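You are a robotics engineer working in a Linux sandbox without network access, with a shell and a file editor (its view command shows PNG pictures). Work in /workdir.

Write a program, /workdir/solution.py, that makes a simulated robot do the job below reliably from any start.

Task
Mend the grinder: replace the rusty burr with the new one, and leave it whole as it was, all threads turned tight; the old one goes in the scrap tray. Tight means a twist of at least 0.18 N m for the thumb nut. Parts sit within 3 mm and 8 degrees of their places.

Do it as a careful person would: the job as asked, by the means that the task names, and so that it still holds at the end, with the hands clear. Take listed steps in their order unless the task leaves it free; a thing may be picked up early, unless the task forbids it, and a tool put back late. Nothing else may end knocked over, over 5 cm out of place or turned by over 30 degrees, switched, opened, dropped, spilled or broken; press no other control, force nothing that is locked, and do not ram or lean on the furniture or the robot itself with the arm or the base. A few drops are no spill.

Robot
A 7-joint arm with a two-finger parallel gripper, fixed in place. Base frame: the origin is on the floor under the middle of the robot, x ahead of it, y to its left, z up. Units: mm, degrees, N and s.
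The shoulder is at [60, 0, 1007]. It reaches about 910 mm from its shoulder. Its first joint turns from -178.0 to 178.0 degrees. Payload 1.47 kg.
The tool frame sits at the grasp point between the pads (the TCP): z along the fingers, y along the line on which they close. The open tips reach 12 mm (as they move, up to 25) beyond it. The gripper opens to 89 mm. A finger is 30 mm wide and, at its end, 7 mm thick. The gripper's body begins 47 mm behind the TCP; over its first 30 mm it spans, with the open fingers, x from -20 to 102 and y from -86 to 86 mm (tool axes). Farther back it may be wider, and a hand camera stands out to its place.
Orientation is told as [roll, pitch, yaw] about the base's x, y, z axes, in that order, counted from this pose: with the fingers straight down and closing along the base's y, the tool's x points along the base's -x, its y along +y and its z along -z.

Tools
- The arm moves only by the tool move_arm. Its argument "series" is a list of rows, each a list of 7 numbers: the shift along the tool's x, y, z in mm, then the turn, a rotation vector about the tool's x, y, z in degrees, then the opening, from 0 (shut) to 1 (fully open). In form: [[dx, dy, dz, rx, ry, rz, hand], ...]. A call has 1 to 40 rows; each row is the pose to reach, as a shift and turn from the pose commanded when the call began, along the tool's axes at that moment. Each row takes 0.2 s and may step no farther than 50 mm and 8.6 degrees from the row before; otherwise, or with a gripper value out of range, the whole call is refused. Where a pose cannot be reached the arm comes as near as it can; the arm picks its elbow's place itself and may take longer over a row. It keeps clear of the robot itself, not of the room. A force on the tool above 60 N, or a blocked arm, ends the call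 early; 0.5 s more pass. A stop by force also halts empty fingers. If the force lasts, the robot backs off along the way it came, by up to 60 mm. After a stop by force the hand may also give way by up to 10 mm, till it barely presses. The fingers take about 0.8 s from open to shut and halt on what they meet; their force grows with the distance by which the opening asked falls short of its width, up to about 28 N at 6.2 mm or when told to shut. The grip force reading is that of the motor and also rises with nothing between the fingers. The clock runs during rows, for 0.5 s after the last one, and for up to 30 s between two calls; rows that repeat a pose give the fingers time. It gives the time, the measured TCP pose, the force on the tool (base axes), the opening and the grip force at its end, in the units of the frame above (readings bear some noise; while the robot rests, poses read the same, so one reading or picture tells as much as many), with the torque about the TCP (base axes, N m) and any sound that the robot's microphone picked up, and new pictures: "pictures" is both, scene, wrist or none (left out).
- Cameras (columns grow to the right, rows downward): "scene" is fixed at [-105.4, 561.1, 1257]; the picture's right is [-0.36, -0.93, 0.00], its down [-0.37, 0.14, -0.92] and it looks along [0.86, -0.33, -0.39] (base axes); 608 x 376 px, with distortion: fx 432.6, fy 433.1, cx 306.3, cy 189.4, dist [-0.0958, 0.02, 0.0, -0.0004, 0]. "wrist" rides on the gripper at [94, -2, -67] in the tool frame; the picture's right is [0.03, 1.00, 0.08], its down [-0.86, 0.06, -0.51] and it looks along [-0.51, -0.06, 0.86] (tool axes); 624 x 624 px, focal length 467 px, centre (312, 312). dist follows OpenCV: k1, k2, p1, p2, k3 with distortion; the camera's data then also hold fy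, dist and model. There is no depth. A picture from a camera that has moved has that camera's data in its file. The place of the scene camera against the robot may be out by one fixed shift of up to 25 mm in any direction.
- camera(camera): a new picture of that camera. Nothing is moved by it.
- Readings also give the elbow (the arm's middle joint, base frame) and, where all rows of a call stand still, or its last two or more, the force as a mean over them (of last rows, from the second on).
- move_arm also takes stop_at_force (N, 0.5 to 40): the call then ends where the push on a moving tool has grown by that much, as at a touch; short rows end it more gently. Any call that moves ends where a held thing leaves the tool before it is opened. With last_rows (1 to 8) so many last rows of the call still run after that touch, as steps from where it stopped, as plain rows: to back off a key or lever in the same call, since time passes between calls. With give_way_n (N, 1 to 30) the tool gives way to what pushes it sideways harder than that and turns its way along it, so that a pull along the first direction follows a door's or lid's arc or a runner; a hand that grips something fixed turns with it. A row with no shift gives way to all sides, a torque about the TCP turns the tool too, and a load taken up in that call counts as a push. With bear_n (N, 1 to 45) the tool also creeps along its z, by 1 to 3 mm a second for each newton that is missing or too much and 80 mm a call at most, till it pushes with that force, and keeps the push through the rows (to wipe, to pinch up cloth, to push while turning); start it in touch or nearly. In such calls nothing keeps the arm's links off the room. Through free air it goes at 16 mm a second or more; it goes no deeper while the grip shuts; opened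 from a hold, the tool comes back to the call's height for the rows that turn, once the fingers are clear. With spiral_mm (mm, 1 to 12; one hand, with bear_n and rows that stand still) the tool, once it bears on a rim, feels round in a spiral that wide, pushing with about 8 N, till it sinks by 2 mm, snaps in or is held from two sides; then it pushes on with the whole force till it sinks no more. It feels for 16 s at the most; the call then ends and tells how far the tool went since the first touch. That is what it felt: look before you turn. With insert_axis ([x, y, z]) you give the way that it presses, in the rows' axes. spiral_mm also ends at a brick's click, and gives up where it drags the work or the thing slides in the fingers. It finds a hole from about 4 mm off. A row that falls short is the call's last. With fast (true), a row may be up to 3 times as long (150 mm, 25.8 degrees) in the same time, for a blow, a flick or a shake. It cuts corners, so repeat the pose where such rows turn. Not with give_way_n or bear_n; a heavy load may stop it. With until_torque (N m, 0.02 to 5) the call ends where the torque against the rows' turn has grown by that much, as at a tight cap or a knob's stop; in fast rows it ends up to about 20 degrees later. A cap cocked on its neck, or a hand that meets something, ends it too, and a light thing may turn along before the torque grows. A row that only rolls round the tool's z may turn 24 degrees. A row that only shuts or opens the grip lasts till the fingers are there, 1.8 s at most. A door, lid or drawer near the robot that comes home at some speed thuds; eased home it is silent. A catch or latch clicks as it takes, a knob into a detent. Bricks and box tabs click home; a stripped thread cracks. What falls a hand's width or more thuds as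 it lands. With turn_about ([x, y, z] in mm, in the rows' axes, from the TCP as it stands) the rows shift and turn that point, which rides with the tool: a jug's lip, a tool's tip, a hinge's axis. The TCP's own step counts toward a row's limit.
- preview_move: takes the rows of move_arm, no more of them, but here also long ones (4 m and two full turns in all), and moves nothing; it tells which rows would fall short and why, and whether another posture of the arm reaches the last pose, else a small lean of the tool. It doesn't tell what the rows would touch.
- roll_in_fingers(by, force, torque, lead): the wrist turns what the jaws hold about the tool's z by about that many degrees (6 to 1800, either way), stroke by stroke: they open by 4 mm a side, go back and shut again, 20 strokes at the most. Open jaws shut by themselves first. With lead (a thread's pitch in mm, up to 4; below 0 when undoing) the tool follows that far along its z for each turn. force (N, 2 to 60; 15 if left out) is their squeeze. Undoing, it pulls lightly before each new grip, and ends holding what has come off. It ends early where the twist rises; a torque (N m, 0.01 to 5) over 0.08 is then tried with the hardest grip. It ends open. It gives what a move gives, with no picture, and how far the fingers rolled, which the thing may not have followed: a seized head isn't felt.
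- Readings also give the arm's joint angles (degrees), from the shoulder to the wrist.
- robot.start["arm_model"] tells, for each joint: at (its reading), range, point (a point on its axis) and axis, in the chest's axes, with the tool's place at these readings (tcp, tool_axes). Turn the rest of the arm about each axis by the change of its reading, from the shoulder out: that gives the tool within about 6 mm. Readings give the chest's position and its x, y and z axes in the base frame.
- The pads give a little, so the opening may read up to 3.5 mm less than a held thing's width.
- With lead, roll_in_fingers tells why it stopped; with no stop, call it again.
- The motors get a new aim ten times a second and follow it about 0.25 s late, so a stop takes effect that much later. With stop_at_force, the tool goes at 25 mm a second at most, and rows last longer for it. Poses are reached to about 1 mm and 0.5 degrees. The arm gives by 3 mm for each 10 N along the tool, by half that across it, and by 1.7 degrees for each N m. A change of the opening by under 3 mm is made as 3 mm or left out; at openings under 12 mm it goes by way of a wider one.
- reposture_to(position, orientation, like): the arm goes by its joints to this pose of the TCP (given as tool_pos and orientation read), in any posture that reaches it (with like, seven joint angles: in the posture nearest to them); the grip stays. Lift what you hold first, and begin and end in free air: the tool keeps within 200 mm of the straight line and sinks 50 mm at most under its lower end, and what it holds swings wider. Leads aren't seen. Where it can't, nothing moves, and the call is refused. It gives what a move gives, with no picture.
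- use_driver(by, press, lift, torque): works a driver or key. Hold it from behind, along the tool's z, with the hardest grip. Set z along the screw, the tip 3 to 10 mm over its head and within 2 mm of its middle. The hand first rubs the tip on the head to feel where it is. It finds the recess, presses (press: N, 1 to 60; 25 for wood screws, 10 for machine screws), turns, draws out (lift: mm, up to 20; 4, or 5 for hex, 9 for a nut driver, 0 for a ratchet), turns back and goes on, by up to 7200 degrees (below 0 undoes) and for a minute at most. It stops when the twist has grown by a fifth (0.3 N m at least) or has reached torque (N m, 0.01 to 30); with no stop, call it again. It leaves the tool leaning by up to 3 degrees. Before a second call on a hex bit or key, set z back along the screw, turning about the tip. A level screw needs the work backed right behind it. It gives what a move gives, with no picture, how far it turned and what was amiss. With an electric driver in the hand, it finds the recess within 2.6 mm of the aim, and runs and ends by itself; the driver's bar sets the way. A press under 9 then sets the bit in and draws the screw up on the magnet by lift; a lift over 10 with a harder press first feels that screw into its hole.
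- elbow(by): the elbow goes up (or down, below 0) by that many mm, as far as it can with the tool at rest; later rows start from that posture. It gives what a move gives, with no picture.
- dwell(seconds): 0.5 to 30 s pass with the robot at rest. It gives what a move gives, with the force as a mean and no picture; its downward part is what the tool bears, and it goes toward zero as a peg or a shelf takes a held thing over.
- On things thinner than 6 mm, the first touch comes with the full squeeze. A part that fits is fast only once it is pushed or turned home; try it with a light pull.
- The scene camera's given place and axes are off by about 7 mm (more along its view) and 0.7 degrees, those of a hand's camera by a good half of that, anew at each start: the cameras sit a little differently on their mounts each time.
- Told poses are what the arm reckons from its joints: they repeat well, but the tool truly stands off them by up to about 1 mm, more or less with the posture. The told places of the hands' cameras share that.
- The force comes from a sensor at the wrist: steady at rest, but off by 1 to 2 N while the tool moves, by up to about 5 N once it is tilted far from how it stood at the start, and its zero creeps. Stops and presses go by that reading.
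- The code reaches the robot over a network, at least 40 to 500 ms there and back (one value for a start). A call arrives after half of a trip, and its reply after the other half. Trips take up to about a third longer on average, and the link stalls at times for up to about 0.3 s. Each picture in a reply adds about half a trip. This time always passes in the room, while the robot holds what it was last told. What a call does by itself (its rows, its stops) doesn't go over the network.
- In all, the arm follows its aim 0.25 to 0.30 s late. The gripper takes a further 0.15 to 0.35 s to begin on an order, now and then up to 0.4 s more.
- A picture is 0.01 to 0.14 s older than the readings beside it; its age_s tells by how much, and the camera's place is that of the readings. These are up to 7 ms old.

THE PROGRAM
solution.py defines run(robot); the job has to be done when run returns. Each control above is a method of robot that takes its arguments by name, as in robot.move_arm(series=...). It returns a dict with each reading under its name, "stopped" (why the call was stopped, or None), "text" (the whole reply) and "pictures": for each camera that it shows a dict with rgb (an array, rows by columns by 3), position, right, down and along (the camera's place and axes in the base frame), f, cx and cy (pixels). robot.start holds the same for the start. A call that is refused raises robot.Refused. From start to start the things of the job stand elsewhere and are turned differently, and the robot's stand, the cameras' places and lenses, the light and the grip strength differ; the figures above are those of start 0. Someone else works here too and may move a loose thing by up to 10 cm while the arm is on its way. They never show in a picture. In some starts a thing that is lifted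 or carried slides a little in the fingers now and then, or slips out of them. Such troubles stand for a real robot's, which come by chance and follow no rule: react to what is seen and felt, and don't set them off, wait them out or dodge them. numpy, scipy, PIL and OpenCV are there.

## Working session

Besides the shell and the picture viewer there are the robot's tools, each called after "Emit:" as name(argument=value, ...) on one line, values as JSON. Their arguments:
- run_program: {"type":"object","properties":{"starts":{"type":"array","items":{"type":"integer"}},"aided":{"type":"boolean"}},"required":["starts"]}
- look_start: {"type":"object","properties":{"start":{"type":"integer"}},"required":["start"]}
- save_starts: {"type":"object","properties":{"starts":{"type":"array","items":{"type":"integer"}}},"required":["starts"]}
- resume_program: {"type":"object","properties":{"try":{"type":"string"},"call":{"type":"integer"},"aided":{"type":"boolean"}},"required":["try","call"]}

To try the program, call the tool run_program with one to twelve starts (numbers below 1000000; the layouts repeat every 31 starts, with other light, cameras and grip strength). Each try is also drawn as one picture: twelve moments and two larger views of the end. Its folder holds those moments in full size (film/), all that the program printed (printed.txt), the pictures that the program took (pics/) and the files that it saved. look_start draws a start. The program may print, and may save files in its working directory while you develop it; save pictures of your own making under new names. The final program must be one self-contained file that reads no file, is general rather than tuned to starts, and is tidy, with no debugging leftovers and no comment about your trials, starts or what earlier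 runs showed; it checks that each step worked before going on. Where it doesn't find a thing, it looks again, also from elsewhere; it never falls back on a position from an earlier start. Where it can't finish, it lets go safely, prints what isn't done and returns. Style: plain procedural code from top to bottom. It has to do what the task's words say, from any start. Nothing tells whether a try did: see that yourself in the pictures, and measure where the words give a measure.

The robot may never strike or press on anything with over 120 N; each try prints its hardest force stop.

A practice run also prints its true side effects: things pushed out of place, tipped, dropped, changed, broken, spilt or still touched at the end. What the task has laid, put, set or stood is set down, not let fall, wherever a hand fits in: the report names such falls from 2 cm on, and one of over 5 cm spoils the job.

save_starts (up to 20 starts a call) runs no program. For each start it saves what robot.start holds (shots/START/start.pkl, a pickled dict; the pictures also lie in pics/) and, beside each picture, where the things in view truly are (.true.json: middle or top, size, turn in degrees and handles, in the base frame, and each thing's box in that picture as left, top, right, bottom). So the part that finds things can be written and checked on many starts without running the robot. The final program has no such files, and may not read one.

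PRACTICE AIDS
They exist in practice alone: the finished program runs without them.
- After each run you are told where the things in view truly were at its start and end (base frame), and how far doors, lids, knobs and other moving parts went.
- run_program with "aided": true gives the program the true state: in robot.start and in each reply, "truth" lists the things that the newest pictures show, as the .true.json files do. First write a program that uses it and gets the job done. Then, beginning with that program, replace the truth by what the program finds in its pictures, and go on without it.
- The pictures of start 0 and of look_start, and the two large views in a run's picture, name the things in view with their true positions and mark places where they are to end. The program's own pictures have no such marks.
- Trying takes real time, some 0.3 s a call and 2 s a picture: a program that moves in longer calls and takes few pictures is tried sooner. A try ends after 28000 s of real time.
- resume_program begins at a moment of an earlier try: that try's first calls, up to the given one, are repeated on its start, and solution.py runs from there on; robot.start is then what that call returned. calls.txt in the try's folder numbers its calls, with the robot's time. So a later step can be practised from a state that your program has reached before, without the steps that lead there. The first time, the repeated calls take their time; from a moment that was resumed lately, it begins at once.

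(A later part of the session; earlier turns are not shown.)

View /tmp/m.png

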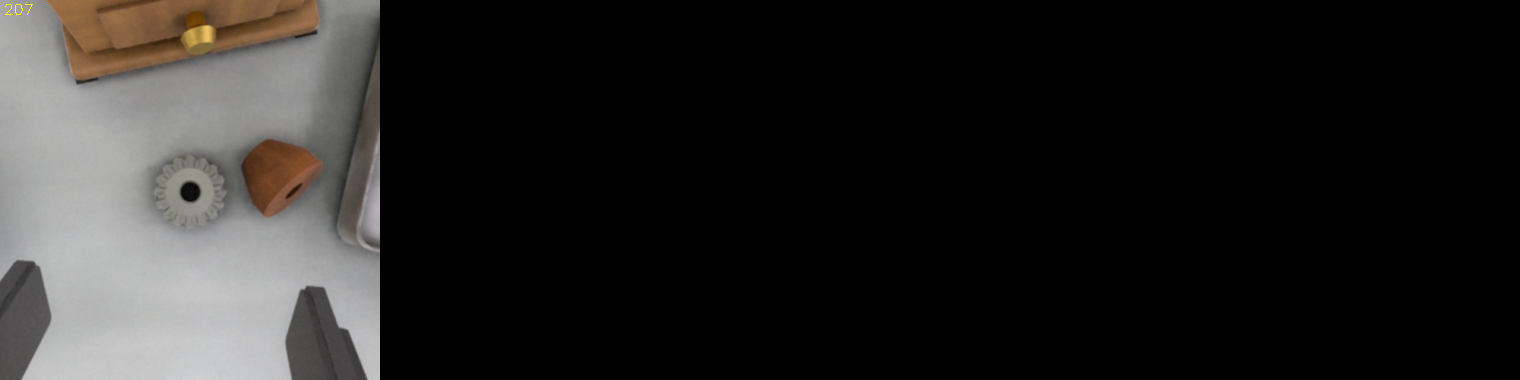

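```bash
cd /workdir && wc -l src/*.py && cat src/f_handle.py
```

```text
  112 src/a_base.py
   43 src/b_shapes.py
  193 src/c_fit.py
  231 src/d_move.py
  354 src/e_find.py
  602 src/f_handle.py
 1535 total
# ---------------------------------------------------------------- taking and putting

# For each part: its width where it is gripped, the height of the pads' lowest corner, and the tool's tilts.
# A burr can only be held by its foot, and the tool leans so that the shaft passes in front of the hand.
GRIPS = {"thumb nut": (26, 3.5, (0, 10, 20)), "crank": (20, 1.8, (0, 5, -5)), "hopper": (21, 54, (0, 5, 10, 15)),
         "rusty burr": (37, 0.0, (45,)), "new burr": (37, 0.0, (45,))}
# Where a part that lies tipped over or hemmed in can be gripped, and its width there.
SIDES = {"thumb nut": ((0, 0, 11), 26), "crank": ((86, 0, 31), 25), "hopper": ((0, 0, 0), 50),
         "rusty burr": ((0, 0, 6), 37), "new burr": ((0, 0, 6), 37)}
# The height above its seat from which a part is guided by the shaft, so that it may be pushed home.
GUIDED = {"new burr": 55, "hopper": 14, "crank": 7, "thumb nut": 0}
# The height above its seat at which a part may be let go: the nut rests on the top of its thread.
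SEATED = {"new burr": 3.5, "hopper": 3.5, "crank": 3.5, "thumb nut": 10}


def lodged(name):
    """Whether this is the nut, fallen into the hopper's funnel."""
    return name == "thumb nut" and not on_shaft(poses[name]) and apart(frame(middle_of(name)), poses["hopper"]) < 32


def tipped(name):
    return tilt_of(poses[name]) > 20 or lodged(name)


def grip_on(name, yaw, tilt):
    """The tool's pose in the frame of an upright part."""
    width, height, _ = GRIPS[name]
    side = -1 if tilt >= 0 else 1
    past_axis = np.interp(abs(tilt), [8, 15, 30, 45], [15, 7.5, 3.5, 3])
    corner = frame((side * past_axis, 0, height * state["scale"]), turn((0, -tilt, 0)) @ np.diag([1.0, -1.0, -1.0]))
    return upright((0, 0, 0), yaw) @ corner @ frame((-side * 15, 0, -fingertip(width * state["scale"])))


def awkwardness(tool, name, rise, width=None):
    """A cost of working at this tool pose and rising from it: for reach, twist, a straight wrist and obstacles."""
    twist = twist_of(tool)
    forearm = 0.6 * heading(bearing(tool[:3, 3] - SHOULDER)) - 0.8 * UP
    bend = np.degrees(np.arccos(min(tool[:3, 2] @ forearm, 1)))
    tips, points = tool @ frame((0, 0, 22)), hand_points((width or GRIPS[name][0]) + 10)
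    stack = [other for other in poses if apart(poses[other], tips) < 16 + 18 * lodged(name) or other == name]
    return (5 * max(stretch(shifted(tool, UP * rise)) + 3 - ARM_SPAN, 0) + 0.3 * max(330 - stretch(tool), 0)
            + abs(twist - state["favoured twist"]) / 20 + 20 * max(abs(twist) - 160, 0) + 2 * max(33 - bend, 0)
            + sum(10 * min(want_of_room(tool, points, relief(margin, stack)), 20) for margin in (0, 6)))


def wanted_yaw(name):
    return bearing(poses["grinder"][:3, 0]) + state["yaws"][name]


def levelled(pose):
    return frame(pose[:3, 3], turn(-swing(pose[:3, 2])) @ pose[:3, :3])


def way_off(name):
    """How far a part has to rise from its seat to be clear of the shaft."""
    return (SHAFT_TOP - SEATS[name]) * state["scale"] + 7


def side_grips(name):
    """Grips, as (cost, width, tool pose), that serve only to stand a part on the open bench.

    The fingers close along the axis that it fell about, or any way round where it is round about the upright.
    """
    pose, tilt = poses[name], tilt_of(poses[name])
    skews = range(-75, 91, 15) if name == "thumb nut" or not 20 < tilt < 170 else (0,)
    spots, ways = [(*SIDES[name], skew) for skew in skews], [(0, 0, 30), (180, 0, 50)]
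    if tilt > 20:
        ways += [(0, 25, 70), (180, -15, 70)]
        ways += [(0, -20, 0), (0, -10, 10), (180, 58, 5), (180, 48, 20)] * (name != "hopper")
        spots += [((x, 0, 4), 8, 90) for x in (10, 45)] * (name == "crank" and tilt < 130)
        spots += [((0, 0, 11), 31, 90)] * ("burr" in name)
    for lean in (55, 45, 20, -22) if name == "hopper" and 20 < tilt < 110 else ():
        yield 0, GRIPS[name][0], pose @ grip_on(name, bearing(pose[2]) + 180 * (lean > 0), lean)
    for point, width, skew in spots:
        place = apply(pose, np.array(point) * state["scale"])
        top = bearing(pose[:3, 2]) - bearing(place - SHOULDER) if 20 < tilt < 170 else 0
        for twist, lean, cost in ways:
            tool = hand_at(place, top + twist + skew) @ frame(axes=turn((0, lean, 0)))
            for aside in (0, -9, 9):
                yield (cost + 1.5 * abs(skew) * (tilt > 20) + 8 * abs(aside), width,
                       tool @ frame((aside or 3, 0, -12 if name == "hopper" else -20)))


def funnel_grips(name):
    """Grips that take a part out of the hopper by the fingers' corners, between bridge and rim."""
    place, across = middle_of(name), bearing(poses["hopper"][:3, 1])
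    yaw = across + 0.3 * wrap(bearing(place - poses["hopper"][:3, 3]) - across, 180) + state["favoured twist"] / 6
    return [(0, GRIPS[name][0], frame(place - UP * 8) @ grip_on(name, yaw + flip, tilt))
            for flip in (0, 180) for tilt in (35, -30)]


def proper_grips(name, destination):
    """Grips by which an upright part can be taken to its destination."""
    pose = levelled(poses[name])
    if on_shaft(pose):
        pose[:2, 3] = poses["grinder"][:2, 3]
    outward = bearing(pose[:3, 3] - SHOULDER) - bearing(pose[:3, 0])
    tilts = (0,) if name == "thumb nut" and on_shaft(pose) else GRIPS[name][2]
    for yaw in (0, 180) if name == "crank" else outward + np.arange(-150, 151, 15):
        for tilt in tilts:
            grip, cost = grip_on(name, yaw, tilt), 2 * abs(tilt - tilts[0]) + 30 * (name == "crank" and yaw == 180)
            if destination == "shaft" and name in state["yaws"]:
                cost += awkwardness(seat_of(name, wanted_yaw(name)) @ grip, name, way_off(name))
            yield cost, GRIPS[name][0], pose @ grip


def handiest(name, grips):
    """The best of some grips: how far other things are in its way, its width and its tool pose."""
    rise = way_off(name) if on_shaft(poses[name]) else 0
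    _, width, tool = min(grips, key=lambda grip: grip[0] + awkwardness(grip[2], name, rise, grip[1]))
    return want_of_room(tool, hand_points(width + 10), relief(3, [name])), width * state["scale"], tool


def choose_grip(name, destination):
    """The tool pose for taking a part, its width there, and whether it has to go by way of the open bench."""
    if tipped(name):
        _, width, tool = handiest(name, funnel_grips(name) if lodged(name) else side_grips(name))
        return tool, width, True
    hindrance, width, tool = handiest(name, proper_grips(name, destination))
    if hindrance > 6 and not on_shaft(poses[name]) and name != "hopper":
        side_hindrance, side_width, side_tool = handiest(name, side_grips(name))
        if side_hindrance < 6 or state["favoured twist"] > 0:
            return side_tool, side_width, True
    return tool, width, False


def covers():
    """The parts on the shaft that may hide a fallen part, or keep the hand from it."""
    return [name for name in stacked() if name in ("hopper", "crank")]


def neighbours(name):
    """The parts, easier to take than this one, that lie so near that they may hide it or be in the way."""
    order = ["hopper", "crank", "thumb nut", "new burr", "rusty burr"]
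    gaps = {other: np.linalg.norm(np.vstack(corners_of(other, poses[other]))[:, :2] - middle_of(name)[:2], axis=1).min()
            for other in order[:order.index(name)] if other not in stacked()}
    return sorted((other for other in gaps if gaps[other] < 55), key=gaps.get, reverse=True)


def hemmed_in(name, tool, opening):
    """Whether parts that could be moved are in the way of this grip."""
    movable = covers() + neighbours(name)
    rest = [other for other in poses if other not in movable or other == "hopper" and lodged(name)]
    points = hand_points(opening)
    return want_of_room(tool, points, relief(3, rest)) > want_of_room(tool, points, relief(3, poses))


def reach_for(robot, name, destination):
    """Bring the open fingers round a part; return its width there and whether the grip is a makeshift."""
    twist = twist_of(choose_grip(name, destination)[0]) if on_shaft(poses[name]) else 0
    if not any(inspect(robot, name, twist) for _ in range(3)):
        raise Setback(f"the {name} can't be made out")
    loose = not on_shaft(poses[name])
    if loose and name not in YAW_STEPS:
        check_lie(robot, name)
    tool, width, makeshift = choose_grip(name, destination)
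    opening = width + (7 if lodged(name) else 10 + 4 * tipped(name))
    if loose and hemmed_in(name, tool, opening):
        raise Stuck(f"the hand has no room at the {name}")
    state["opening"] = opening
    travel(robot, cleared(tool, opening), 0.6)
    set_opening(robot, opening)
    if not feel(robot, shifted(tool, UP * 4), 4):
        to_floor = GRIPS[name][1] == 0 or lodged(name)
        feel(robot, shifted(tool, UP * -3 * to_floor), 3, 1.2)
    if state["tool"][2, 3] > tool[2, 3] + 2.5:
        raise (Stuck if loose and neighbours(name) else Setback)(f"the fingers don't get down beside the {name}")
    return width, makeshift


def grasp(robot, name, width):
    """Shut the fingers on a part, and measure how it sits in them."""
    set_opening(robot, 0)
    if not -7 < state["width"] - width < 4:
        raise Setback(f"the fingers missed the {name}")
    pose, drooping = poses[name], name == "crank" and on_shaft(poses[name])
    if drooping:
        # Without the nut the crank hangs askew, and would jam on the shaft's square.
        move(robot, turned_about(state["tool"], apply(pose, (0, 0, 5)), -6 * pose[:3, 1]), 1)
        pose = levelled(pose)
    if not state["makeshift"]:
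        across = state["tool"][:3, 1]
        pose = shifted(pose, across * ((state["tool"][:3, 3] - pose[:3, 3]) @ across))
        seen, quality = fit(name, pose, [take_view(robot)], (0.4, 0.4, 2, 3 * drooping, 3 * drooping, 5))
        pose = seen if quality >= SURE[name] else pose
    state.update(held=name, hold=np.linalg.inv(state["tool"]) @ pose)


def roll(robot, angle, step=24.0, **options):
    """Turn the upright tool about its own axis, anticlockwise as seen from above; return why it stopped early."""
    angles = np.linspace(0, -angle, max(int(np.ceil(abs(angle) / step)), 1) + 1)[1:]
    return send_rows(robot, [[0, 0, 0, 0, 0, part] for part in angles], **options)["stopped"]


def watch_grinder(robot):
    """See that the grinder is still under the hand, and how it is turned; return the view."""
    view = take_view(robot)
    if not track("grinder", view) and not (spot("grinder", view) and apart(poses["grinder"], state["tool"]) < 5):
        raise Setback("the grinder has shifted")
    return view


def regrip_nut(robot, twist):
    """Let go of the nut, wind the wrist to this twist, and grip again on the shaft's axis."""
    set_opening(robot, GRIPS["thumb nut"][0] * state["scale"] + 10)
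    move(robot, shifted(state["tool"], UP * 2), 1.5)
    if roll(robot, twist - twist_of(state["tool"]), until_torque=0.1):
        raise Setback("the open fingers met something beside the thumb nut")
    track("thumb nut", watch_grinder(robot), 2)
    state["idle torque"] = state["reply"]["ft_torque"][2]
    place = np.append(poses["grinder"][:2, 3], (poses["thumb nut"] @ grip_on("thumb nut", 0, 0))[2, 3])
    move(robot, hand_at(place, twist), 0.5)
    set_opening(robot, 0)
    if abs(state["width"] - GRIPS["thumb nut"][0] * state["scale"]) > 4:
        raise Setback("the fingers missed the thumb nut")


def bear_down(robot, force):
    """Push on what is gripped, or ease off, till the tool bears down with about this force."""
    for _ in range(5):
        missing = force - state["reply"]["contact_force"][2]
        if abs(missing) < 1 + 0.15 * force:
            return
        send(robot, [shifted(state["tool"], -UP * missing * share) for share in (0.2, 0.4)])


def turn_nut(robot, angle, step, force, **options):
    """Turn the gripped nut while bearing down on it, and ease off again; return why the turn stopped early."""
    bear_down(robot, force)
    stopped = roll(robot, angle, step, **options)
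    bear_down(robot, 0)
    return stopped


def unscrew(robot):
    """Undo the nut stroke by stroke till a light pull lifts it. The grinder is held down while it breaks loose."""
    regrip_nut(robot, 0)
    turn_nut(robot, 25, 4, 12)
    for _ in range(18):
        regrip_nut(robot, -STROKE / 2)
        hold = np.linalg.inv(state["tool"]) @ poses["thumb nut"]
        roll(robot, STROKE)
        free = not feel(robot, shifted(state["tool"], UP * 5), 4, 0.8)
        poses["thumb nut"] = state["tool"] @ hold
        if free:
            state.update(held="thumb nut", hold=hold)
            return
    raise Setback("the thumb nut does not come off")


def take(robot, name, destination):
    """Grip a part and lift it clear, the nut by way of its thread."""
    width, state["makeshift"] = reach_for(robot, name, destination)
    if name == "thumb nut" and on_shaft(poses[name]):
        unscrew(robot)
    else:
        grasp(robot, name, width)
    rise = 12
    if apart(poses[name], poses["grinder"]) < 22 or lodged(name):
        rise = state["bench"] + SHAFT_TOP * state["scale"] + 7 - foot_of(name, poses[name])
    if feel(robot, shifted(state["tool"], UP * rise), 12 if name == "hopper" else 8):
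        raise Setback(f"the {name} catches on its way up")


def holding_at(pose):
    """The tool pose that has the held part at this pose."""
    return pose @ np.linalg.inv(state["hold"])


def handy_pose(place, rise):
    """An upright pose of the held part at a place, turned as suits the arm best there and so much higher."""
    outward = bearing(place - SHOULDER) - bearing(np.linalg.inv(state["hold"])[:3, 0])
    choices = [upright(place, outward + twist) for twist in range(-150, 151, 15)]
    return min(choices, key=lambda pose: awkwardness(holding_at(pose), state["held"], rise)
               + swept(state["tool"], holding_at(pose)) / 12)


def check_hold(view):
    """See whether the held part has plainly slid in the fingers, and if so, how."""
    name = state["held"]
    _, as_before = fit(name, poses[name], [view], (0.2, 0.2, 0.5, 0, 0, 1), reaches=(4, 3))
    pose, quality = max((fit(name, shifted(poses[name], -UP * drop), [view], (0.5, 0.5, 4, tilt, tilt, 4),
                             reaches=(20, 8, 3)) for tilt in (0, 5) for drop in (0, 6)),
                        key=lambda found: found[1] - 0.03 * tilt_of(np.linalg.inv(poses[name]) @ found[0]) ** 0.7)
    if quality > max(SURE[name], as_before + 0.25):
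        poses[name], state["hold"] = pose, np.linalg.inv(state["tool"]) @ pose


def let_go(robot):
    """Open the fingers a little, rise clear of all things and open them fully."""
    state["held"] = None
    set_opening(robot, max(state["width"] + 9, state["opening"], 30))
    glide(robot, cleared(shifted(state["tool"], UP * 10), state["width"]), 20)
    state["opening"] = FULL_OPENING


def parking_place(name):
    """A roomy place on the bench, near the grinder and well within reach.

    The larger parts get the first choice, and the hopper is kept from under the ways of the burrs.
    """
    room = CELL * ndimage.distance_transform_edt(state["bare"] & (relief(15) < state["bench"]))
    cost = np.interp(np.linalg.norm(CELLS - SHOULDER[:2], axis=2), [300, 430, 600, 690, 780], [100, 0, 0, 14, 100])
    cost += np.interp(np.linalg.norm(CELLS - poses["grinder"][:2, 3], axis=2), [145, 155, 1155], [100, 0, 80])
    stops = cells_of(np.array([poses[thing][:3, 3] for thing in ("new burr", "grinder", "tray")]))
    ways = cv2.polylines(np.zeros(cost.shape, np.uint8), [stops[:, ::-1].copy()], False, 25, round(130 / CELL))
    for part in covers() + [name]:
        score = np.minimum(room, 100 if part in ("hopper", "crank") else 90) - cost - ways * (part == "hopper")
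        place = CELLS[np.unravel_index(np.argmax(score), score.shape)]
        room = np.minimum(room, np.linalg.norm(CELLS - place, axis=2) - 60)
    return np.append(place, state["bench"])


def set_down(robot, place):
    """Stand the held part on the bench or in the tray, with its middle at this place."""
    name, pose = state["held"], handy_pose(place, 32)
    if name == "crank":
        pose = pose @ frame((-42, 0, 0))
    travel(robot, holding_at(shifted(pose, UP * 32)))
    check_hold(take_view(robot))
    if feel(robot, holding_at(shifted(pose, UP * 10)), 4):
        state["bare"] &= np.linalg.norm(CELLS - place[:2], axis=2) > 40
        raise Setback(f"something is in the way of the {name}")
    feel(robot, holding_at(shifted(pose, UP * -12)), 3.5, 1.5)
    let_go(robot)
    poses[name] = pose


def stand_up(robot):
    """Turn the part in a makeshift grip as near to upright as the hand allows, and put it on the open bench."""
    name, top, choices = state["held"], state["hold"][:3, 2], []
    place, lean = parking_place(name), bearing((-top[2], top[0])) * (abs(top[1]) < 0.9)
    if name == "hopper" and state["width"] > 35:
        # Upright, a hopper held by its foot would overhang the fingers, so it is laid on its side.
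        lean -= np.copysign(68, lean)
    overturned = name == "crank" and tilt_of(poses[name]) > 130
    for twist in range(-140, 141, 20):
        tool = hand_at(place, twist) @ frame(axes=turn((25, 0, 0) if overturned else (0, np.clip(lean, -22, 62), 0)))
        corners = np.vstack(corners_of(name, tool @ state["hold"]))
        choices.append(shifted(tool, place - corners.min(0) - np.ptp(corners, axis=0) * (0.5, 0.5, 0)))
    tool = min(choices, key=lambda choice: awkwardness(choice, name, 35))
    travel(robot, cleared(shifted(tool, UP * 35), state["width"]))
    feel(robot, shifted(tool, UP * -20), 2.5, 2)
    let_go(robot)


def stir(robot):
    """Rub the held part lightly round on the edge that it has met, so that it slips over it."""
    radii = np.interp(range(22), [2, 8, 18, 21], [0, 0.9, 1.3, 0])
    path = [shifted(state["tool"], radius * heading(50 * k) - UP * min(0.7 * k, 2)) for k, radius in enumerate(radii)]
    send(robot, path, stop_at_force=10)


def lower_on_shaft(robot, seat):
    """Lower the held part to its seat, feeling round wherever it stops short; tell whether it got there."""
    name = state["held"]
    height, lowest, middle, pokes = way_off(name) - 2, np.inf, np.zeros(3), 0
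    while pokes < 14:
        aim = middle + 0.75 * np.sqrt(pokes) * heading(137.5 * pokes)
        move(robot, holding_at(shifted(seat, aim + UP * height)), 0.35)
        feel(robot, holding_at(shifted(seat, aim - UP * 5)), 3.5, 2)
        if gap_under(name) > SEATED[name]:
            stir(robot)
            guided = gap_under(name) < GUIDED[name] * state["scale"]
            feel(robot, holding_at(shifted(seat, aim - UP * 3)), 9 if guided else 3.5, 2)
        gap = gap_under(name)
        # A part that has slid down in the fingers seems to stop short; the look afterwards tells.
        if gap <= SEATED[name] or pokes and gap < min(GUIDED[name], 9):
            return True
        if gap < lowest - 4:
            lowest, middle, pokes = gap, aim, 0
        height, pokes = gap + 2, pokes + 1
        move(robot, shifted(state["tool"], UP * 2), 1)
    return False


def thread_on(robot):
    """Bring the held part over the shaft, lower it and let go of it."""
    name = state["held"]
    for _ in range(3):
        seat = (seat_of(name, wanted_yaw(name)) if name in state["yaws"]
                else handy_pose(seat_of(name, 0)[:3, 3], way_off(name) + 6))
        travel(robot, holding_at(shifted(seat, UP * (way_off(name) + 6))))
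        view = take_view(robot)
        if track("grinder", view):
            break
        search(robot, "grinder")
    else:
        raise Setback("the grinder can't be made out")
    check_hold(view)
    seat = seat_of(name, wanted_yaw(name) if name in state["yaws"] else bearing(seat[:3, 0]))
    if not lower_on_shaft(robot, seat):
        raise Setback(f"the {name} does not go down the shaft")
    gap = gap_under(name)
    let_go(robot)
    poses[name] = shifted(seat, UP * gap * (name == "thumb nut"))


def is_at(name, destination):
    pose = poses[name]
    if destination == "shaft":
        turned = abs(wrap(bearing(pose[:3, 0]) - wanted_yaw(name))) if name in state["yaws"] else 0
        return on_shaft(pose) and gap_under(name) < SEATED[name] + 1 and turned < (7 if name == "crank" else 5.5)
    floor = floor_at(name, middle_of(name)) - state["bench"]
    if destination == "tray":
        return 0 < floor < 10
    return floor == 0 and apart(frame(middle_of(name)), poses["grinder"]) > 135


def free_the_hand(robot):
    """Set down whatever is held, and draw back. What sticks on the shaft is left there."""
    if state["held"]:
        if not feel(robot, cleared(shifted(state["tool"], UP * 12), state["width"]), 8):
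            if state["makeshift"]:
                stand_up(robot)
            else:
                set_down(robot, parking_place(state["held"]))
            return
        feel(robot, shifted(state["tool"], UP * -100), 4, 2)
    let_go(robot)


def put(robot, destination):
    """Put the held part at its destination."""
    if destination == "shaft":
        thread_on(robot)
    elif destination == "tray":
        set_down(robot, poses["tray"][:3, 3] + UP * TRAY_FLOOR)
    else:
        set_down(robot, parking_place(state["held"]))


def transfer(robot, name, destination):
    """Bring a part to the bench, the tray, the shaft or a new place on the open bench, and see that it is there."""
    for attempt, twist in enumerate((0, 0, 0, 50, -50, 90, -90, 30, -30) * 2):
        state["favoured twist"] = twist
        try:
            if attempt:
                free_the_hand(robot)
                search(robot, name)
            if destination == "tray":
                inspect(robot, "tray")
            if destination == "open bench" or not is_at(name, destination):
                take(robot, name, destination)
                if state["makeshift"]:
                    stand_up(robot)
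                    continue
                put(robot, destination)
            if destination == "tray":
                inspect(robot, "tray")
            inspect(robot, name, twist_of(state["tool"]), 5)
            if is_at(name, destination):
                return
        except Setback as trouble:
            print(f"Trying again: {trouble}.")
    raise Stuck(f"the {name} could not be brought to the {destination}")


def work_off(robot, steps):
    """Do a list of transfers, striking each off it. To get at a fallen part, what is in the way is moved first."""
    for _ in range(len(steps) + 20):
        name, destination = steps[0]
        try:
            transfer(robot, name, destination)
            steps.pop(0)
        except Stuck as trouble:
            in_the_way = covers() + neighbours(name)
            if state["held"] or name in stacked() or not in_the_way:
                raise
            other = in_the_way[-1]
            print(f"Moving the {other} first: {trouble}.")
            if other in covers():
                back = [(other, "shaft")] * ((other, "shaft") not in steps)
                steps[:0] = [(other, "bench"), (name, "open bench")] + back
            else:
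                steps.insert(0, (other, "open bench"))
            free_the_hand(robot)
        if not steps:
            return
    raise Stuck("the job does not get on")


def run_down(robot):
    """Turn the nut down its thread till it meets the crank. Where it binds sooner, it is backed off."""
    for _ in range(24):
        regrip_nut(robot, STROKE / 2)
        high = gap_under("thumb nut") > 3.3
        if turn_nut(robot, -STROKE, 20 if high else 8, 3, until_torque=0.1):
            if not high:
                return
            for _ in range(2):
                regrip_nut(robot, -STROKE / 2)
                roll(robot, STROKE, 12)
    raise Setback("the thumb nut does not run down its thread")


def pull_tight(robot):
    """Turn the seated nut on in short steps till it bears a tight twist at rest; return that twist.

    The hand bears down the harder, the more the grinder turns along.
    """
    yaw, dragged, most = bearing(poses["grinder"][:3, 0]), 0.0, 0.0
    for wanted in TIGHT:
        regrip_nut(robot, wrap(twist_of(state["tool"]) - 40, 180) + 40)
        for _ in range(9):
            bear_down(robot, min(9 + 2 * dragged, 25))
            torques = []
            for _ in range(2):
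                roll(robot, -np.interp(most, [0.15, 0.28], [6, 4]), 3)
                torques.append(state["reply"]["ft_torque"][2] - state["idle torque"])
            most = max(most, np.mean(torques))
            if most >= (wanted if dragged < 8 else TIGHT[-1]):
                return most
            watch_grinder(robot)
            dragged = abs(wrap(bearing(poses["grinder"][:3, 0]) - yaw))
            if dragged > 15:
                raise Stuck("the grinder turns along with the thumb nut")
    raise Setback("the thumb nut does not get tight")


def tighten(robot):
    for _ in range(4):
        try:
            reach_for(robot, "thumb nut", "shaft")
            run_down(robot)
            torque = pull_tight(robot)
            let_go(robot)
            print(f"The thumb nut is tightened to {torque:.2f} N m.")
            return
        except Setback as trouble:
            print(f"Trying again: {trouble}.")
            free_the_hand(robot)
            work_off(robot, [("thumb nut", "shaft")])
    raise Stuck("the thumb nut could not be tightened")


# ---------------------------------------------------------------- the job

STEPS = [("thumb nut", "bench"), ("crank", "bench"), ("hopper", "bench"), ("rusty burr", "tray"),
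         ("new burr", "shaft"), ("hopper", "shaft"), ("crank", "shaft"), ("thumb nut", "shaft")]


def begin(robot):
    """Take in the first readings and look round."""
    poses.clear()
    state.clear()
    state.update({"grey": np.full(3, 100.0), "mount": np.eye(4), "scale": 1.0, "calibrated": False, "held": None,
                  "bare": np.zeros(CELLS.shape[:2], bool), "paper": np.float32(0), "yaws": {},
                  "opening": FULL_OPENING, "cramped": False, "makeshift": False, "favoured twist": 0})
    note(robot.start)
    picture = robot.start["pictures"]["wrist"]
    eye = frame(picture["position"], np.column_stack([picture["right"], picture["down"], picture["along"]]))
    state.update(bracket=np.linalg.inv(state["tool"]) @ eye, bench=state["tool"][2, 3] - 400)
    for _ in range(3):
        try:
            survey(robot)
            return
        except Setback as trouble:
            print(f"Trying again: {trouble}.")
    raise Stuck("the bench could not be surveyed")


def last_look(robot):
    """Look at the rebuilt grinder, if need be from several sides; return the parts not seen in their places."""
    amiss = []
    for name in ("hopper", "crank", "thumb nut"):
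        for twist in (0, 90, -90):
            poses[name] = seat_of(name, wanted_yaw(name) if name in state["yaws"] else 0)
            if inspect(robot, name, twist) and is_at(name, "shaft") and gap_under(name) < 3:
                break
        else:
            amiss.append(name)
    return amiss


def withdraw(robot):
    """Empty the hand, if need be right where it is, and take it clear of the bench."""
    try:
        free_the_hand(robot)
    except Setback:
        if state["held"]:
            feel(robot, shifted(state["tool"], UP * -450), 3)
        let_go(robot)
    straighten(robot)


def run(robot):
    steps, undone = list(STEPS), ["tighten the thumb nut", "last look"]
    try:
        begin(robot)
        work_off(robot, steps)
        tighten(robot)
        undone.pop(0)
        undone = [f"{name} into its place" for name in last_look(robot)]
    except (Setback, Stuck) as trouble:
        print(f"Giving up: {trouble}.")
    try:
        withdraw(robot)
    except Setback as trouble:
        undone.append(f"hand clear ({trouble})")
    undone[:0] = [f"{name} to the {destination}" for name, destination in steps]
    print(f"Not done: {', '.join(undone)}." if undone else "The grinder is mended.")
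```

```bash
cd /workdir && cat src/a_base.py src/b_shapes.py src/d_move.py
```

```text
"""Mend the coffee grinder: strip its shaft, swap the burr and build it up again.

Units are mm, degrees and N. Poses are 4 x 4 matrices in the base frame. All things are found
by fitting their outlines to pictures of the wrist camera, which is first calibrated on the grinder.
"""
import cv2
import numpy as np
from scipy import ndimage
from scipy.spatial.transform import Rotation

SHOULDER = np.array([60.0, 0.0, 1007.0])
WRIST_BEHIND, WRIST_ASIDE, ARM_SPAN = 247.0, 76.0, 646.0
FULL_OPENING = 88.8
UP = np.array([0.0, 0.0, 1.0])
STROKE = 264.0
# The twists, in N m, to which the nut is tightened: the later ones serve where the pads slip.
TIGHT = (0.28, 0.24, 0.21)
TRAY_FLOOR, PLATE, SHAFT_TOP = 3.0, 79.0, 171.0
CELL = 3.0
CELLS = np.moveaxis(np.mgrid[-1000:1200:CELL, -1100:1100:CELL], 0, 2)

state = {}
poses = {}


class Setback(Exception):
    """A step did not work, but may be tried again."""


class Stuck(Exception):
    """The job cannot go on."""


# ---------------------------------------------------------------- geometry

def turn(vector):
    return Rotation.from_rotvec(np.asarray(vector, float), degrees=True).as_matrix()


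def turn_vector(axes):
    return Rotation.from_matrix(axes).as_rotvec(degrees=True)


def frame(place=(0, 0, 0), axes=None):
    pose = np.eye(4)
    pose[:3, 3] = place
    if axes is not None:
        pose[:3, :3] = axes
    return pose


def upright(place, yaw):
    return frame(place, turn(UP * yaw))


def shifted(pose, shift):
    return frame(pose[:3, 3] + shift, pose[:3, :3])


def turned_about(pose, pivot, vector):
    return frame(pivot, turn(vector)) @ frame(-pivot) @ pose


def apply(pose, points):
    return np.asarray(points, float) @ pose[:3, :3].T + pose[:3, 3]


def wrap(angle, period=360.0):
    return (angle + period / 2) % period - period / 2


def bearing(vector):
    return float(np.degrees(np.arctan2(vector[1], vector[0])))


def heading(angle):
    return np.array([np.cos(np.radians(angle)), np.sin(np.radians(angle)), 0.0])


def swing(direction):
    """The shortest turn that takes straight up to this direction."""
    axis = np.cross(UP, direction)
    sine = np.linalg.norm(axis)
    return axis * np.degrees(np.arctan2(sine, direction[2])) / max(sine, 1e-12)


def tilt_of(pose):
    return float(np.degrees(np.arccos(np.clip(pose[2, 2], -1, 1))))


def apart(first, second):
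    """The level distance between two poses."""
    return float(np.linalg.norm(first[:2, 3] - second[:2, 3]))


# ---------------------------------------------------------------- the things, at their nominal size

def lathe(*profile, x=0.0, y=0.0):
    angles = np.radians(np.arange(0, 360, 7.5))
    return np.vstack([np.c_[x + r * np.cos(angles), y + r * np.sin(angles), np.full(len(angles), z)]
                      for r, z in profile])


def box(xs, ys, zs):
    return np.array([[x, y, z] for x in xs for y in ys for z in zs], float)


def rod(start, end, radius):
    ball = lathe(*[(radius * np.cos(a), radius * np.sin(a)) for a in np.radians([-75, -40, 0, 40, 75])])[::4]
    return np.vstack([ball + start, ball + end])


def raised(shape, height):
    return [(corners + UP * height, cue, hides) for corners, cue, hides in shape]


# A shape is a list of convex pieces from the bottom up: (corners, the cue that marks its edge, whether it hides).
CRANK_ARM = [(9, 0.2, 3.7), (29.7, 8.6, 3.7), (53.1, -7.1, 3.7), (63.4, -6.8, 3.7), (80, 0, 3.7)]
SHAPES = {
    "grinder": [(box((-67, 67), (-67, 67), (0, 10)), None, True),
                (box((-61.3, 61.3), (-61.3, 61.3), (75, 78)), "dark", True)]
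    + [(lathe((3, 78), (2.2, 80), (0.5, 81), x=x, y=y), "brass", True) for x in (-51, 51) for y in (-51, 51)]
    + [(lathe((4.6, 80), (4.6, 156), (2.6, SHAFT_TOP)), None, True)],
    "shaft": [(lathe((4.6, 106), (4.6, 156), (2.6, SHAFT_TOP)), None, True)],
    "rusty burr": [(lathe((18.8, 0), (18.9, 9), (11.3, 26)), "rust", True)],
    "new burr": [(lathe((18.8, 0), (18.5, 9), (11.3, 26)), "any", True), (lathe((5.5, 0)), "dark", False),
                 (lathe((5.6, 26)), "any", False), (lathe((11.3, 26)), "any", False)],
    "hopper": [(lathe((25, 0), (25, 23)), "green", True), (lathe((25, 23), (47.8, 51.7)), "green", True),
               (lathe((42.9, 52.3)), "shade", False), (box((-41.3, 41.3), (-4, 4), (47.5, 52)), "not green", True),
               (lathe((11, 45), (11, 66)), "not green", True)],
    "crank": [(rod(a, b, 3.6), "dark", True) for a, b in zip(CRANK_ARM, CRANK_ARM[1:])]
    + [(rod(joint, joint, 3.8), None, True) for joint in CRANK_ARM[1:-1]]
    + [(lathe((11.1, 0), (11.1, 10)), "dark", True), (lathe((9.9, 0), (9.9, 10), x=85.8), "dark", True),
       (lathe((8.9, 10), (11.9, 23), (12.8, 35.7), (6.7, 42.7), x=85.8), "red", True)],
    "thumb nut": [(lathe((9.2, 0), (9.2, 5.6)), "brass", True),
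                  (lathe((13.2, 5.6), (13.2, 17.1), (8.3, 20.3)), "brass", True),
                  (lathe((8.3, 20.3), (4.6, 25.8)), "brass", True), (lathe((3.2, -0.1)), "shade", False)],
    "tray": [(box((-61, 61), (-48, 48), (0, TRAY_FLOOR)), None, True)]
    + [(box((-61, 61), (44 * side, 48 * side), (0, 24)), None, True) for side in (-1, 1)]
    + [(box((57 * side, 61 * side), (-48, 48), (0, 24)), None, True) for side in (-1, 1)],
}
SHAPES["grinder with hopper"] = SHAPES["grinder"][:-1] + raised(SHAPES["hopper"][:3], 80)
SEATS = {"rusty burr": 80.0, "new burr": 80.0, "hopper": 80.0, "crank": 146.0, "thumb nut": 156.0}
# The patch of colour by which a thing is spotted: its middle on the thing, and its least and greatest size.
PATCHES = {"grinder": ((51, 51, 80), 4, 13), "rusty burr": ((0, 0, 9), 25, 55), "new burr": ((0, 0, 9), 28, 62),
           "hopper": ((0, 0, 45), 75, 120), "crank": ((86, 0, 28), 18, 45), "thumb nut": ((0, 0, 12), 18, 38)}
YAW_STEPS = {"grinder": 15, "crank": 15, "hopper": 24}
# The turns by which a part may lie tipped over.
TIPPED = {"rusty burr": [(0, tilt, 0) for tilt in (32, 114, 180)], "new burr": [(0, 114, 0), (0, 180, 0)],
          "hopper": [(0, tilt, 0) for tilt in (35, 68, 159)], "crank": [(86, 0, 0), (-86, 0, 0), (0, -160, 0)],
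          "thumb nut": [(0, tilt, 0) for tilt in (53, 90, 135, 180)]}
# The share of its outline that has to show for a thing to count as seen.
SURE = {"grinder": 0.5, "rusty burr": 0.55, "new burr": 0.35, "hopper": 0.45, "crank": 0.4, "thumb nut": 0.5}


# ---------------------------------------------------------------- moving the arm

def hand_at(place, twist=0.0, lean=(0, 0, 0)):
    """A tool pose. With no twist and no lean the fingers point down and the camera is on the far side."""
    yaw = bearing(place - SHOULDER) + twist
    return frame(place, turn(lean) @ turn(UP * yaw) @ np.diag([1.0, -1.0, -1.0]))


def twist_of(tool):
    ahead = turn(-swing(-tool[:3, 2])) @ tool[:3, 0]
    return wrap(bearing(ahead) - bearing(tool[:3, 3] - SHOULDER))


def stretch(tool):
    """How far the wrist is from the shoulder."""
    wrist = tool[:3, 3] - WRIST_BEHIND * tool[:3, 2] - SHOULDER
    along = wrist @ tool[:3, 2]
    return float(np.hypot(along, np.sqrt(wrist @ wrist - along ** 2) - WRIST_ASIDE))


def within_reach(tool):
    """Lean the tool about its tips as far as the arm needs to get there."""
    pivot, axis = apply(tool, (0, 0, 22)), heading(bearing(tool[:3, 3] - SHOULDER) - 90)
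    for _ in range(100):
        if stretch(tool) <= ARM_SPAN:
            break
        tool = turned_about(tool, pivot, 0.4 * axis)
    return tool


def note(reply):
    """Keep the readings of a reply, and notice when the held part is gone."""
    axes = Rotation.from_euler("xyz", reply["orientation"], degrees=True).as_matrix() @ np.diag([-1.0, 1.0, -1.0])
    state.update(tool=frame(reply["tool_pos"], axes), width=reply["gripper_width"], reply=reply)
    name = state["held"]
    if name:
        poses[name] = state["tool"] @ state["hold"]
        if "left the tool" in str(reply["stopped"]) or state["width"] < 2:
            state["held"] = None
            raise Setback(f"the {name} slipped out of the fingers")
    return reply


def send_rows(robot, rows, **options):
    series = [[*map(float, row), state["opening"] / FULL_OPENING] for row in rows]
    try:
        return note(robot.move_arm(series=series, **options))
    except robot.Refused as refusal:
        raise Setback(f"a move was refused: {refusal}") from refusal


def send(robot, path, **options):
    steps = [np.linalg.inv(state["tool"]) @ pose for pose in path]
    return send_rows(robot, [[*step[:3, 3], *turn_vector(step[:3, :3])] for step in steps], **options)


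def set_opening(robot, opening):
    state["opening"] = float(min(opening, FULL_OPENING))
    send(robot, [state["tool"]] * 2)


def swept(start, target):
    """How far the tool turns about the upright on its course from one pose to another."""
    round_the_base = wrap(bearing(target[:3, 3] - SHOULDER) - bearing(start[:3, 3] - SHOULDER))
    return abs(twist_of(target) - twist_of(start) + round_the_base)


def course(start, target, pace):
    """Tool poses from start to target, a row apart, that never twist through the wrist's dead angle."""
    ends = [np.concatenate([tool[:3, 3], [twist_of(tool)], swing(-tool[:3, 2])]) for tool in (start, target)]
    change = ends[1] - ends[0]
    angle = np.hypot(swept(start, target), np.linalg.norm(change[4:]))
    count = int(np.ceil(1.35 * max(np.linalg.norm(change[:3]) / pace, angle / 8)))
    while True:
        shares = np.linspace(0, 1, max(count, 1) + 1)[1:]
        shares -= 0.055 * np.sin(2 * np.pi * shares)
        path = [within_reach(hand_at(row[:3], row[3], row[4:])) for row in ends[0] + shares[:, None] * change]
        steps = [np.linalg.inv(a) @ b for a, b in zip([start] + path, path)]
        if all(np.linalg.norm(step[:3, 3]) < 49 and np.linalg.norm(turn_vector(step[:3, :3])) < 8.4 for step in steps):
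            return path
        if count > 200:
            raise Setback("there is no smooth way to a pose")
        count += 2


def glide(robot, target, pace, **options):
    """Go straight for a pose, in as many calls as it takes; return why the arm stopped early, if it did."""
    for _ in range(8):
        path = course(state["tool"], target, pace)
        turns = [np.linalg.norm(turn_vector(state["tool"][:3, :3].T @ pose[:3, :3])) for pose in path]
        count = next((k for k, angle in enumerate(turns) if k == 40 or angle > 160), len(path))
        stopped = send(robot, path[:count], **options)["stopped"]
        if stopped or count == len(path):
            return stopped
    return "the arm does not get on"


def unwind(robot, target):
    """Go to a pose by the joints, into the plain posture with the elbow up; tell whether that was possible."""
    angles = Rotation.from_matrix(target[:3, :3] @ np.diag([-1.0, 1.0, -1.0])).as_euler("xyz", degrees=True)
    like = [bearing(target[:3, 3] - SHOULDER), 10, 0, 80, 0, 70, -twist_of(target)]
    try:
        note(robot.reposture_to(position=target[:3, 3].tolist(), orientation=angles.tolist(), like=like))
    except robot.Refused:
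        return False
    return True


def miss(target):
    """How far the tips are from where this pose wants them, with a degree counted as a millimetre."""
    step = np.linalg.inv(state["tool"]) @ within_reach(target)
    return max(np.linalg.norm(apply(step, (0, 0, 25)) - (0, 0, 25)), np.linalg.norm(turn_vector(step[:3, :3])))


def move(robot, target, within=2.5):
    """Move through free air and check the arrival."""
    for _ in range(3):
        if miss(target) <= within:
            return
        stopped = glide(robot, target, 32 if state["held"] else 45)
        if stopped:
            raise Setback(f"the arm was stopped: {stopped}")
    if miss(target) > 6:
        state["cramped"] = True
        raise Setback("the arm fell short of a pose")


def feel(robot, target, force, pace=4.0):
    """Creep toward a pose; tell whether the tool met this force on the way."""
    return bool(glide(robot, target, pace, stop_at_force=force))


def cells_of(points):
    return np.clip(np.round((points[:, :2] - CELLS[0, 0]) / CELL), 0, len(CELLS) - 1).astype(np.int32)


def relief(margin, without=()):
    """A map of the height that clears all things on the bench by this margin."""
    pieces = [corners for name, pose in poses.items() if name != state["held"] and name not in without
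              for corners in corners_of(name, pose)]
    heights = np.zeros(CELLS.shape[:2], np.float32)
    for corners in sorted(pieces, key=lambda corners: corners[:, 2].max()):
        cv2.fillConvexPoly(heights, cv2.convexHull(cells_of(corners)[:, ::-1].copy()), corners[:, 2].max())
    return cv2.dilate(np.maximum(heights, state["paper"]), disc(2 * margin / CELL + 1)) + margin


def hand_points(width):
    """Points all over the wrist, the hand and what it holds, in the tool's frame."""
    pieces = finger_pieces(width) + [box((70, 122), (-45, 45), (-48, -100))]
    points = [a + share * (b - a) for corners in pieces for k, a in enumerate(corners) for b in corners[k:]
              for share in (0.33, 0.67)]
    wrist = lathe((42, -75), *[(58, -z) for z in range(100, 300, 30)])[::3]
    held = corners_of(state["held"], state["hold"]) if state["held"] else []
    return np.vstack([points, wrist, *[corners[::3] for corners in held]])


def forearm_points(tool):
    """Points under the wrist's joint and the forearm, with room to spare for the elbow's freedom."""
    wrist, along = apply(tool, (0, 0, -WRIST_BEHIND)), tool[:3, 2]
    way = 0.7 * (heading(bearing(wrist - SHOULDER)) - UP)
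    aside = way - along * (way @ along)
    joint = wrist - WRIST_ASIDE * aside / max(np.linalg.norm(aside), 0.3)
    grid = np.mgrid[-1:1:15j, -1:1:15j].reshape(2, -1).T
    bowl = np.c_[grid, -np.sqrt(np.abs(1 - (grid ** 2).sum(1)))][(grid ** 2).sum(1) < 1] * (115, 115, 80)
    return np.vstack([joint + bowl, joint - 120 * way + 0.8 * bowl])


def want_of_room(tool, points, heights):
    """How far the tool, with these points on it, would have to rise for all of the arm to be above a relief."""
    points = np.vstack([apply(tool, points), forearm_points(tool)])
    return max(float(np.max(heights[tuple(cells_of(points).T)] - points[:, 2])), 0.0)


def cleared(tool, width, margin=12):
    """This tool pose, raised till the hand and what it holds clear all things by a margin."""
    return shifted(tool, UP * want_of_room(tool, hand_points(width), relief(margin)))


def straighten(robot):
    """Rise well clear of all things and take the plain posture, there or else nearer to straight ahead."""
    place = np.append(state["tool"][:2, 3], max(state["tool"][2, 3], state["bench"] + 340))
    glide(robot, frame(place, state["tool"][:3, :3]), 32)
    way = place - SHOULDER
    reach = np.clip(np.linalg.norm(way[:2]), 450, 590)
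    for share in (1, 0.7, 0.4):
        if unwind(robot, hand_at(SHOULDER + UP * way[2] + reach * heading(share * bearing(way)))):
            break
    state["cramped"] = False


def carry(robot, target):
    """Take the held part to above a pose, low over the bench.

    It rises well before a thing and sinks right behind it. A burr does the last of its rise over the grinder's plate.
    """
    name, start, points = state["held"], state["tool"], hand_points(state["width"])
    low, heights = min(start[2, 3], target[2, 3]), np.maximum(relief(12), state["bench"] + 30)
    over_plate = state["bench"] + PLATE + 14 - foot_of(name, poses[name]) + start[2, 3] - low
    path = [shifted(pose, UP * (low - pose[2, 3])) for pose in [start] + course(start, target, 12)]
    wants = [want_of_room(pose, points, heights) for pose in path]
    rows = [start]
    for k, pose in enumerate(path):
        ahead = max(wants[j] for j in range(k, len(path)) if apart(path[j], pose) < 90)
        rise = max(*wants[max(k - 1, 0):k + 2], min(ahead, over_plate) if "burr" in name else ahead)
        rows += course(rows[-1], shifted(pose, UP * rise), 32)
    for k in range(1, len(rows), 20):
        stopped = send(robot, rows[k:k + 20])["stopped"]
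        if stopped or miss(rows[:k + 20][-1]) > 8:
            state["cramped"] = not stopped
            raise Setback(f"the arm did not get on with the {name}")


def travel(robot, target, within=2.5):
    """Move to a pose, over whatever stands in the way."""
    joints = state["reply"]["joint angles"]
    askew = abs(joints[2]) > 70 and not state["held"]
    if state["cramped"] or askew or joints[5] < 8 and target[:3, 2] @ state["tool"][:3, 2] < 0.97:
        straighten(robot)
    start = state["tool"]
    far = apart(start, target) > 8 or abs(twist_of(start) - twist_of(target)) > 8
    if far and state["held"]:
        carry(robot, target)
    elif far:
        points, heights = hand_points(state["width"]), relief(12)
        wants = [(pose[2, 3], want_of_room(pose, points, heights)) for pose in course(start, target, 15)]
        top = max((level + want for level, want in wants if want > 0), default=0.0)
        for end in (start, target):
            move(robot, shifted(end, UP * max(top - end[2, 3], 0.0)), 5)
    move(robot, target, within)
```

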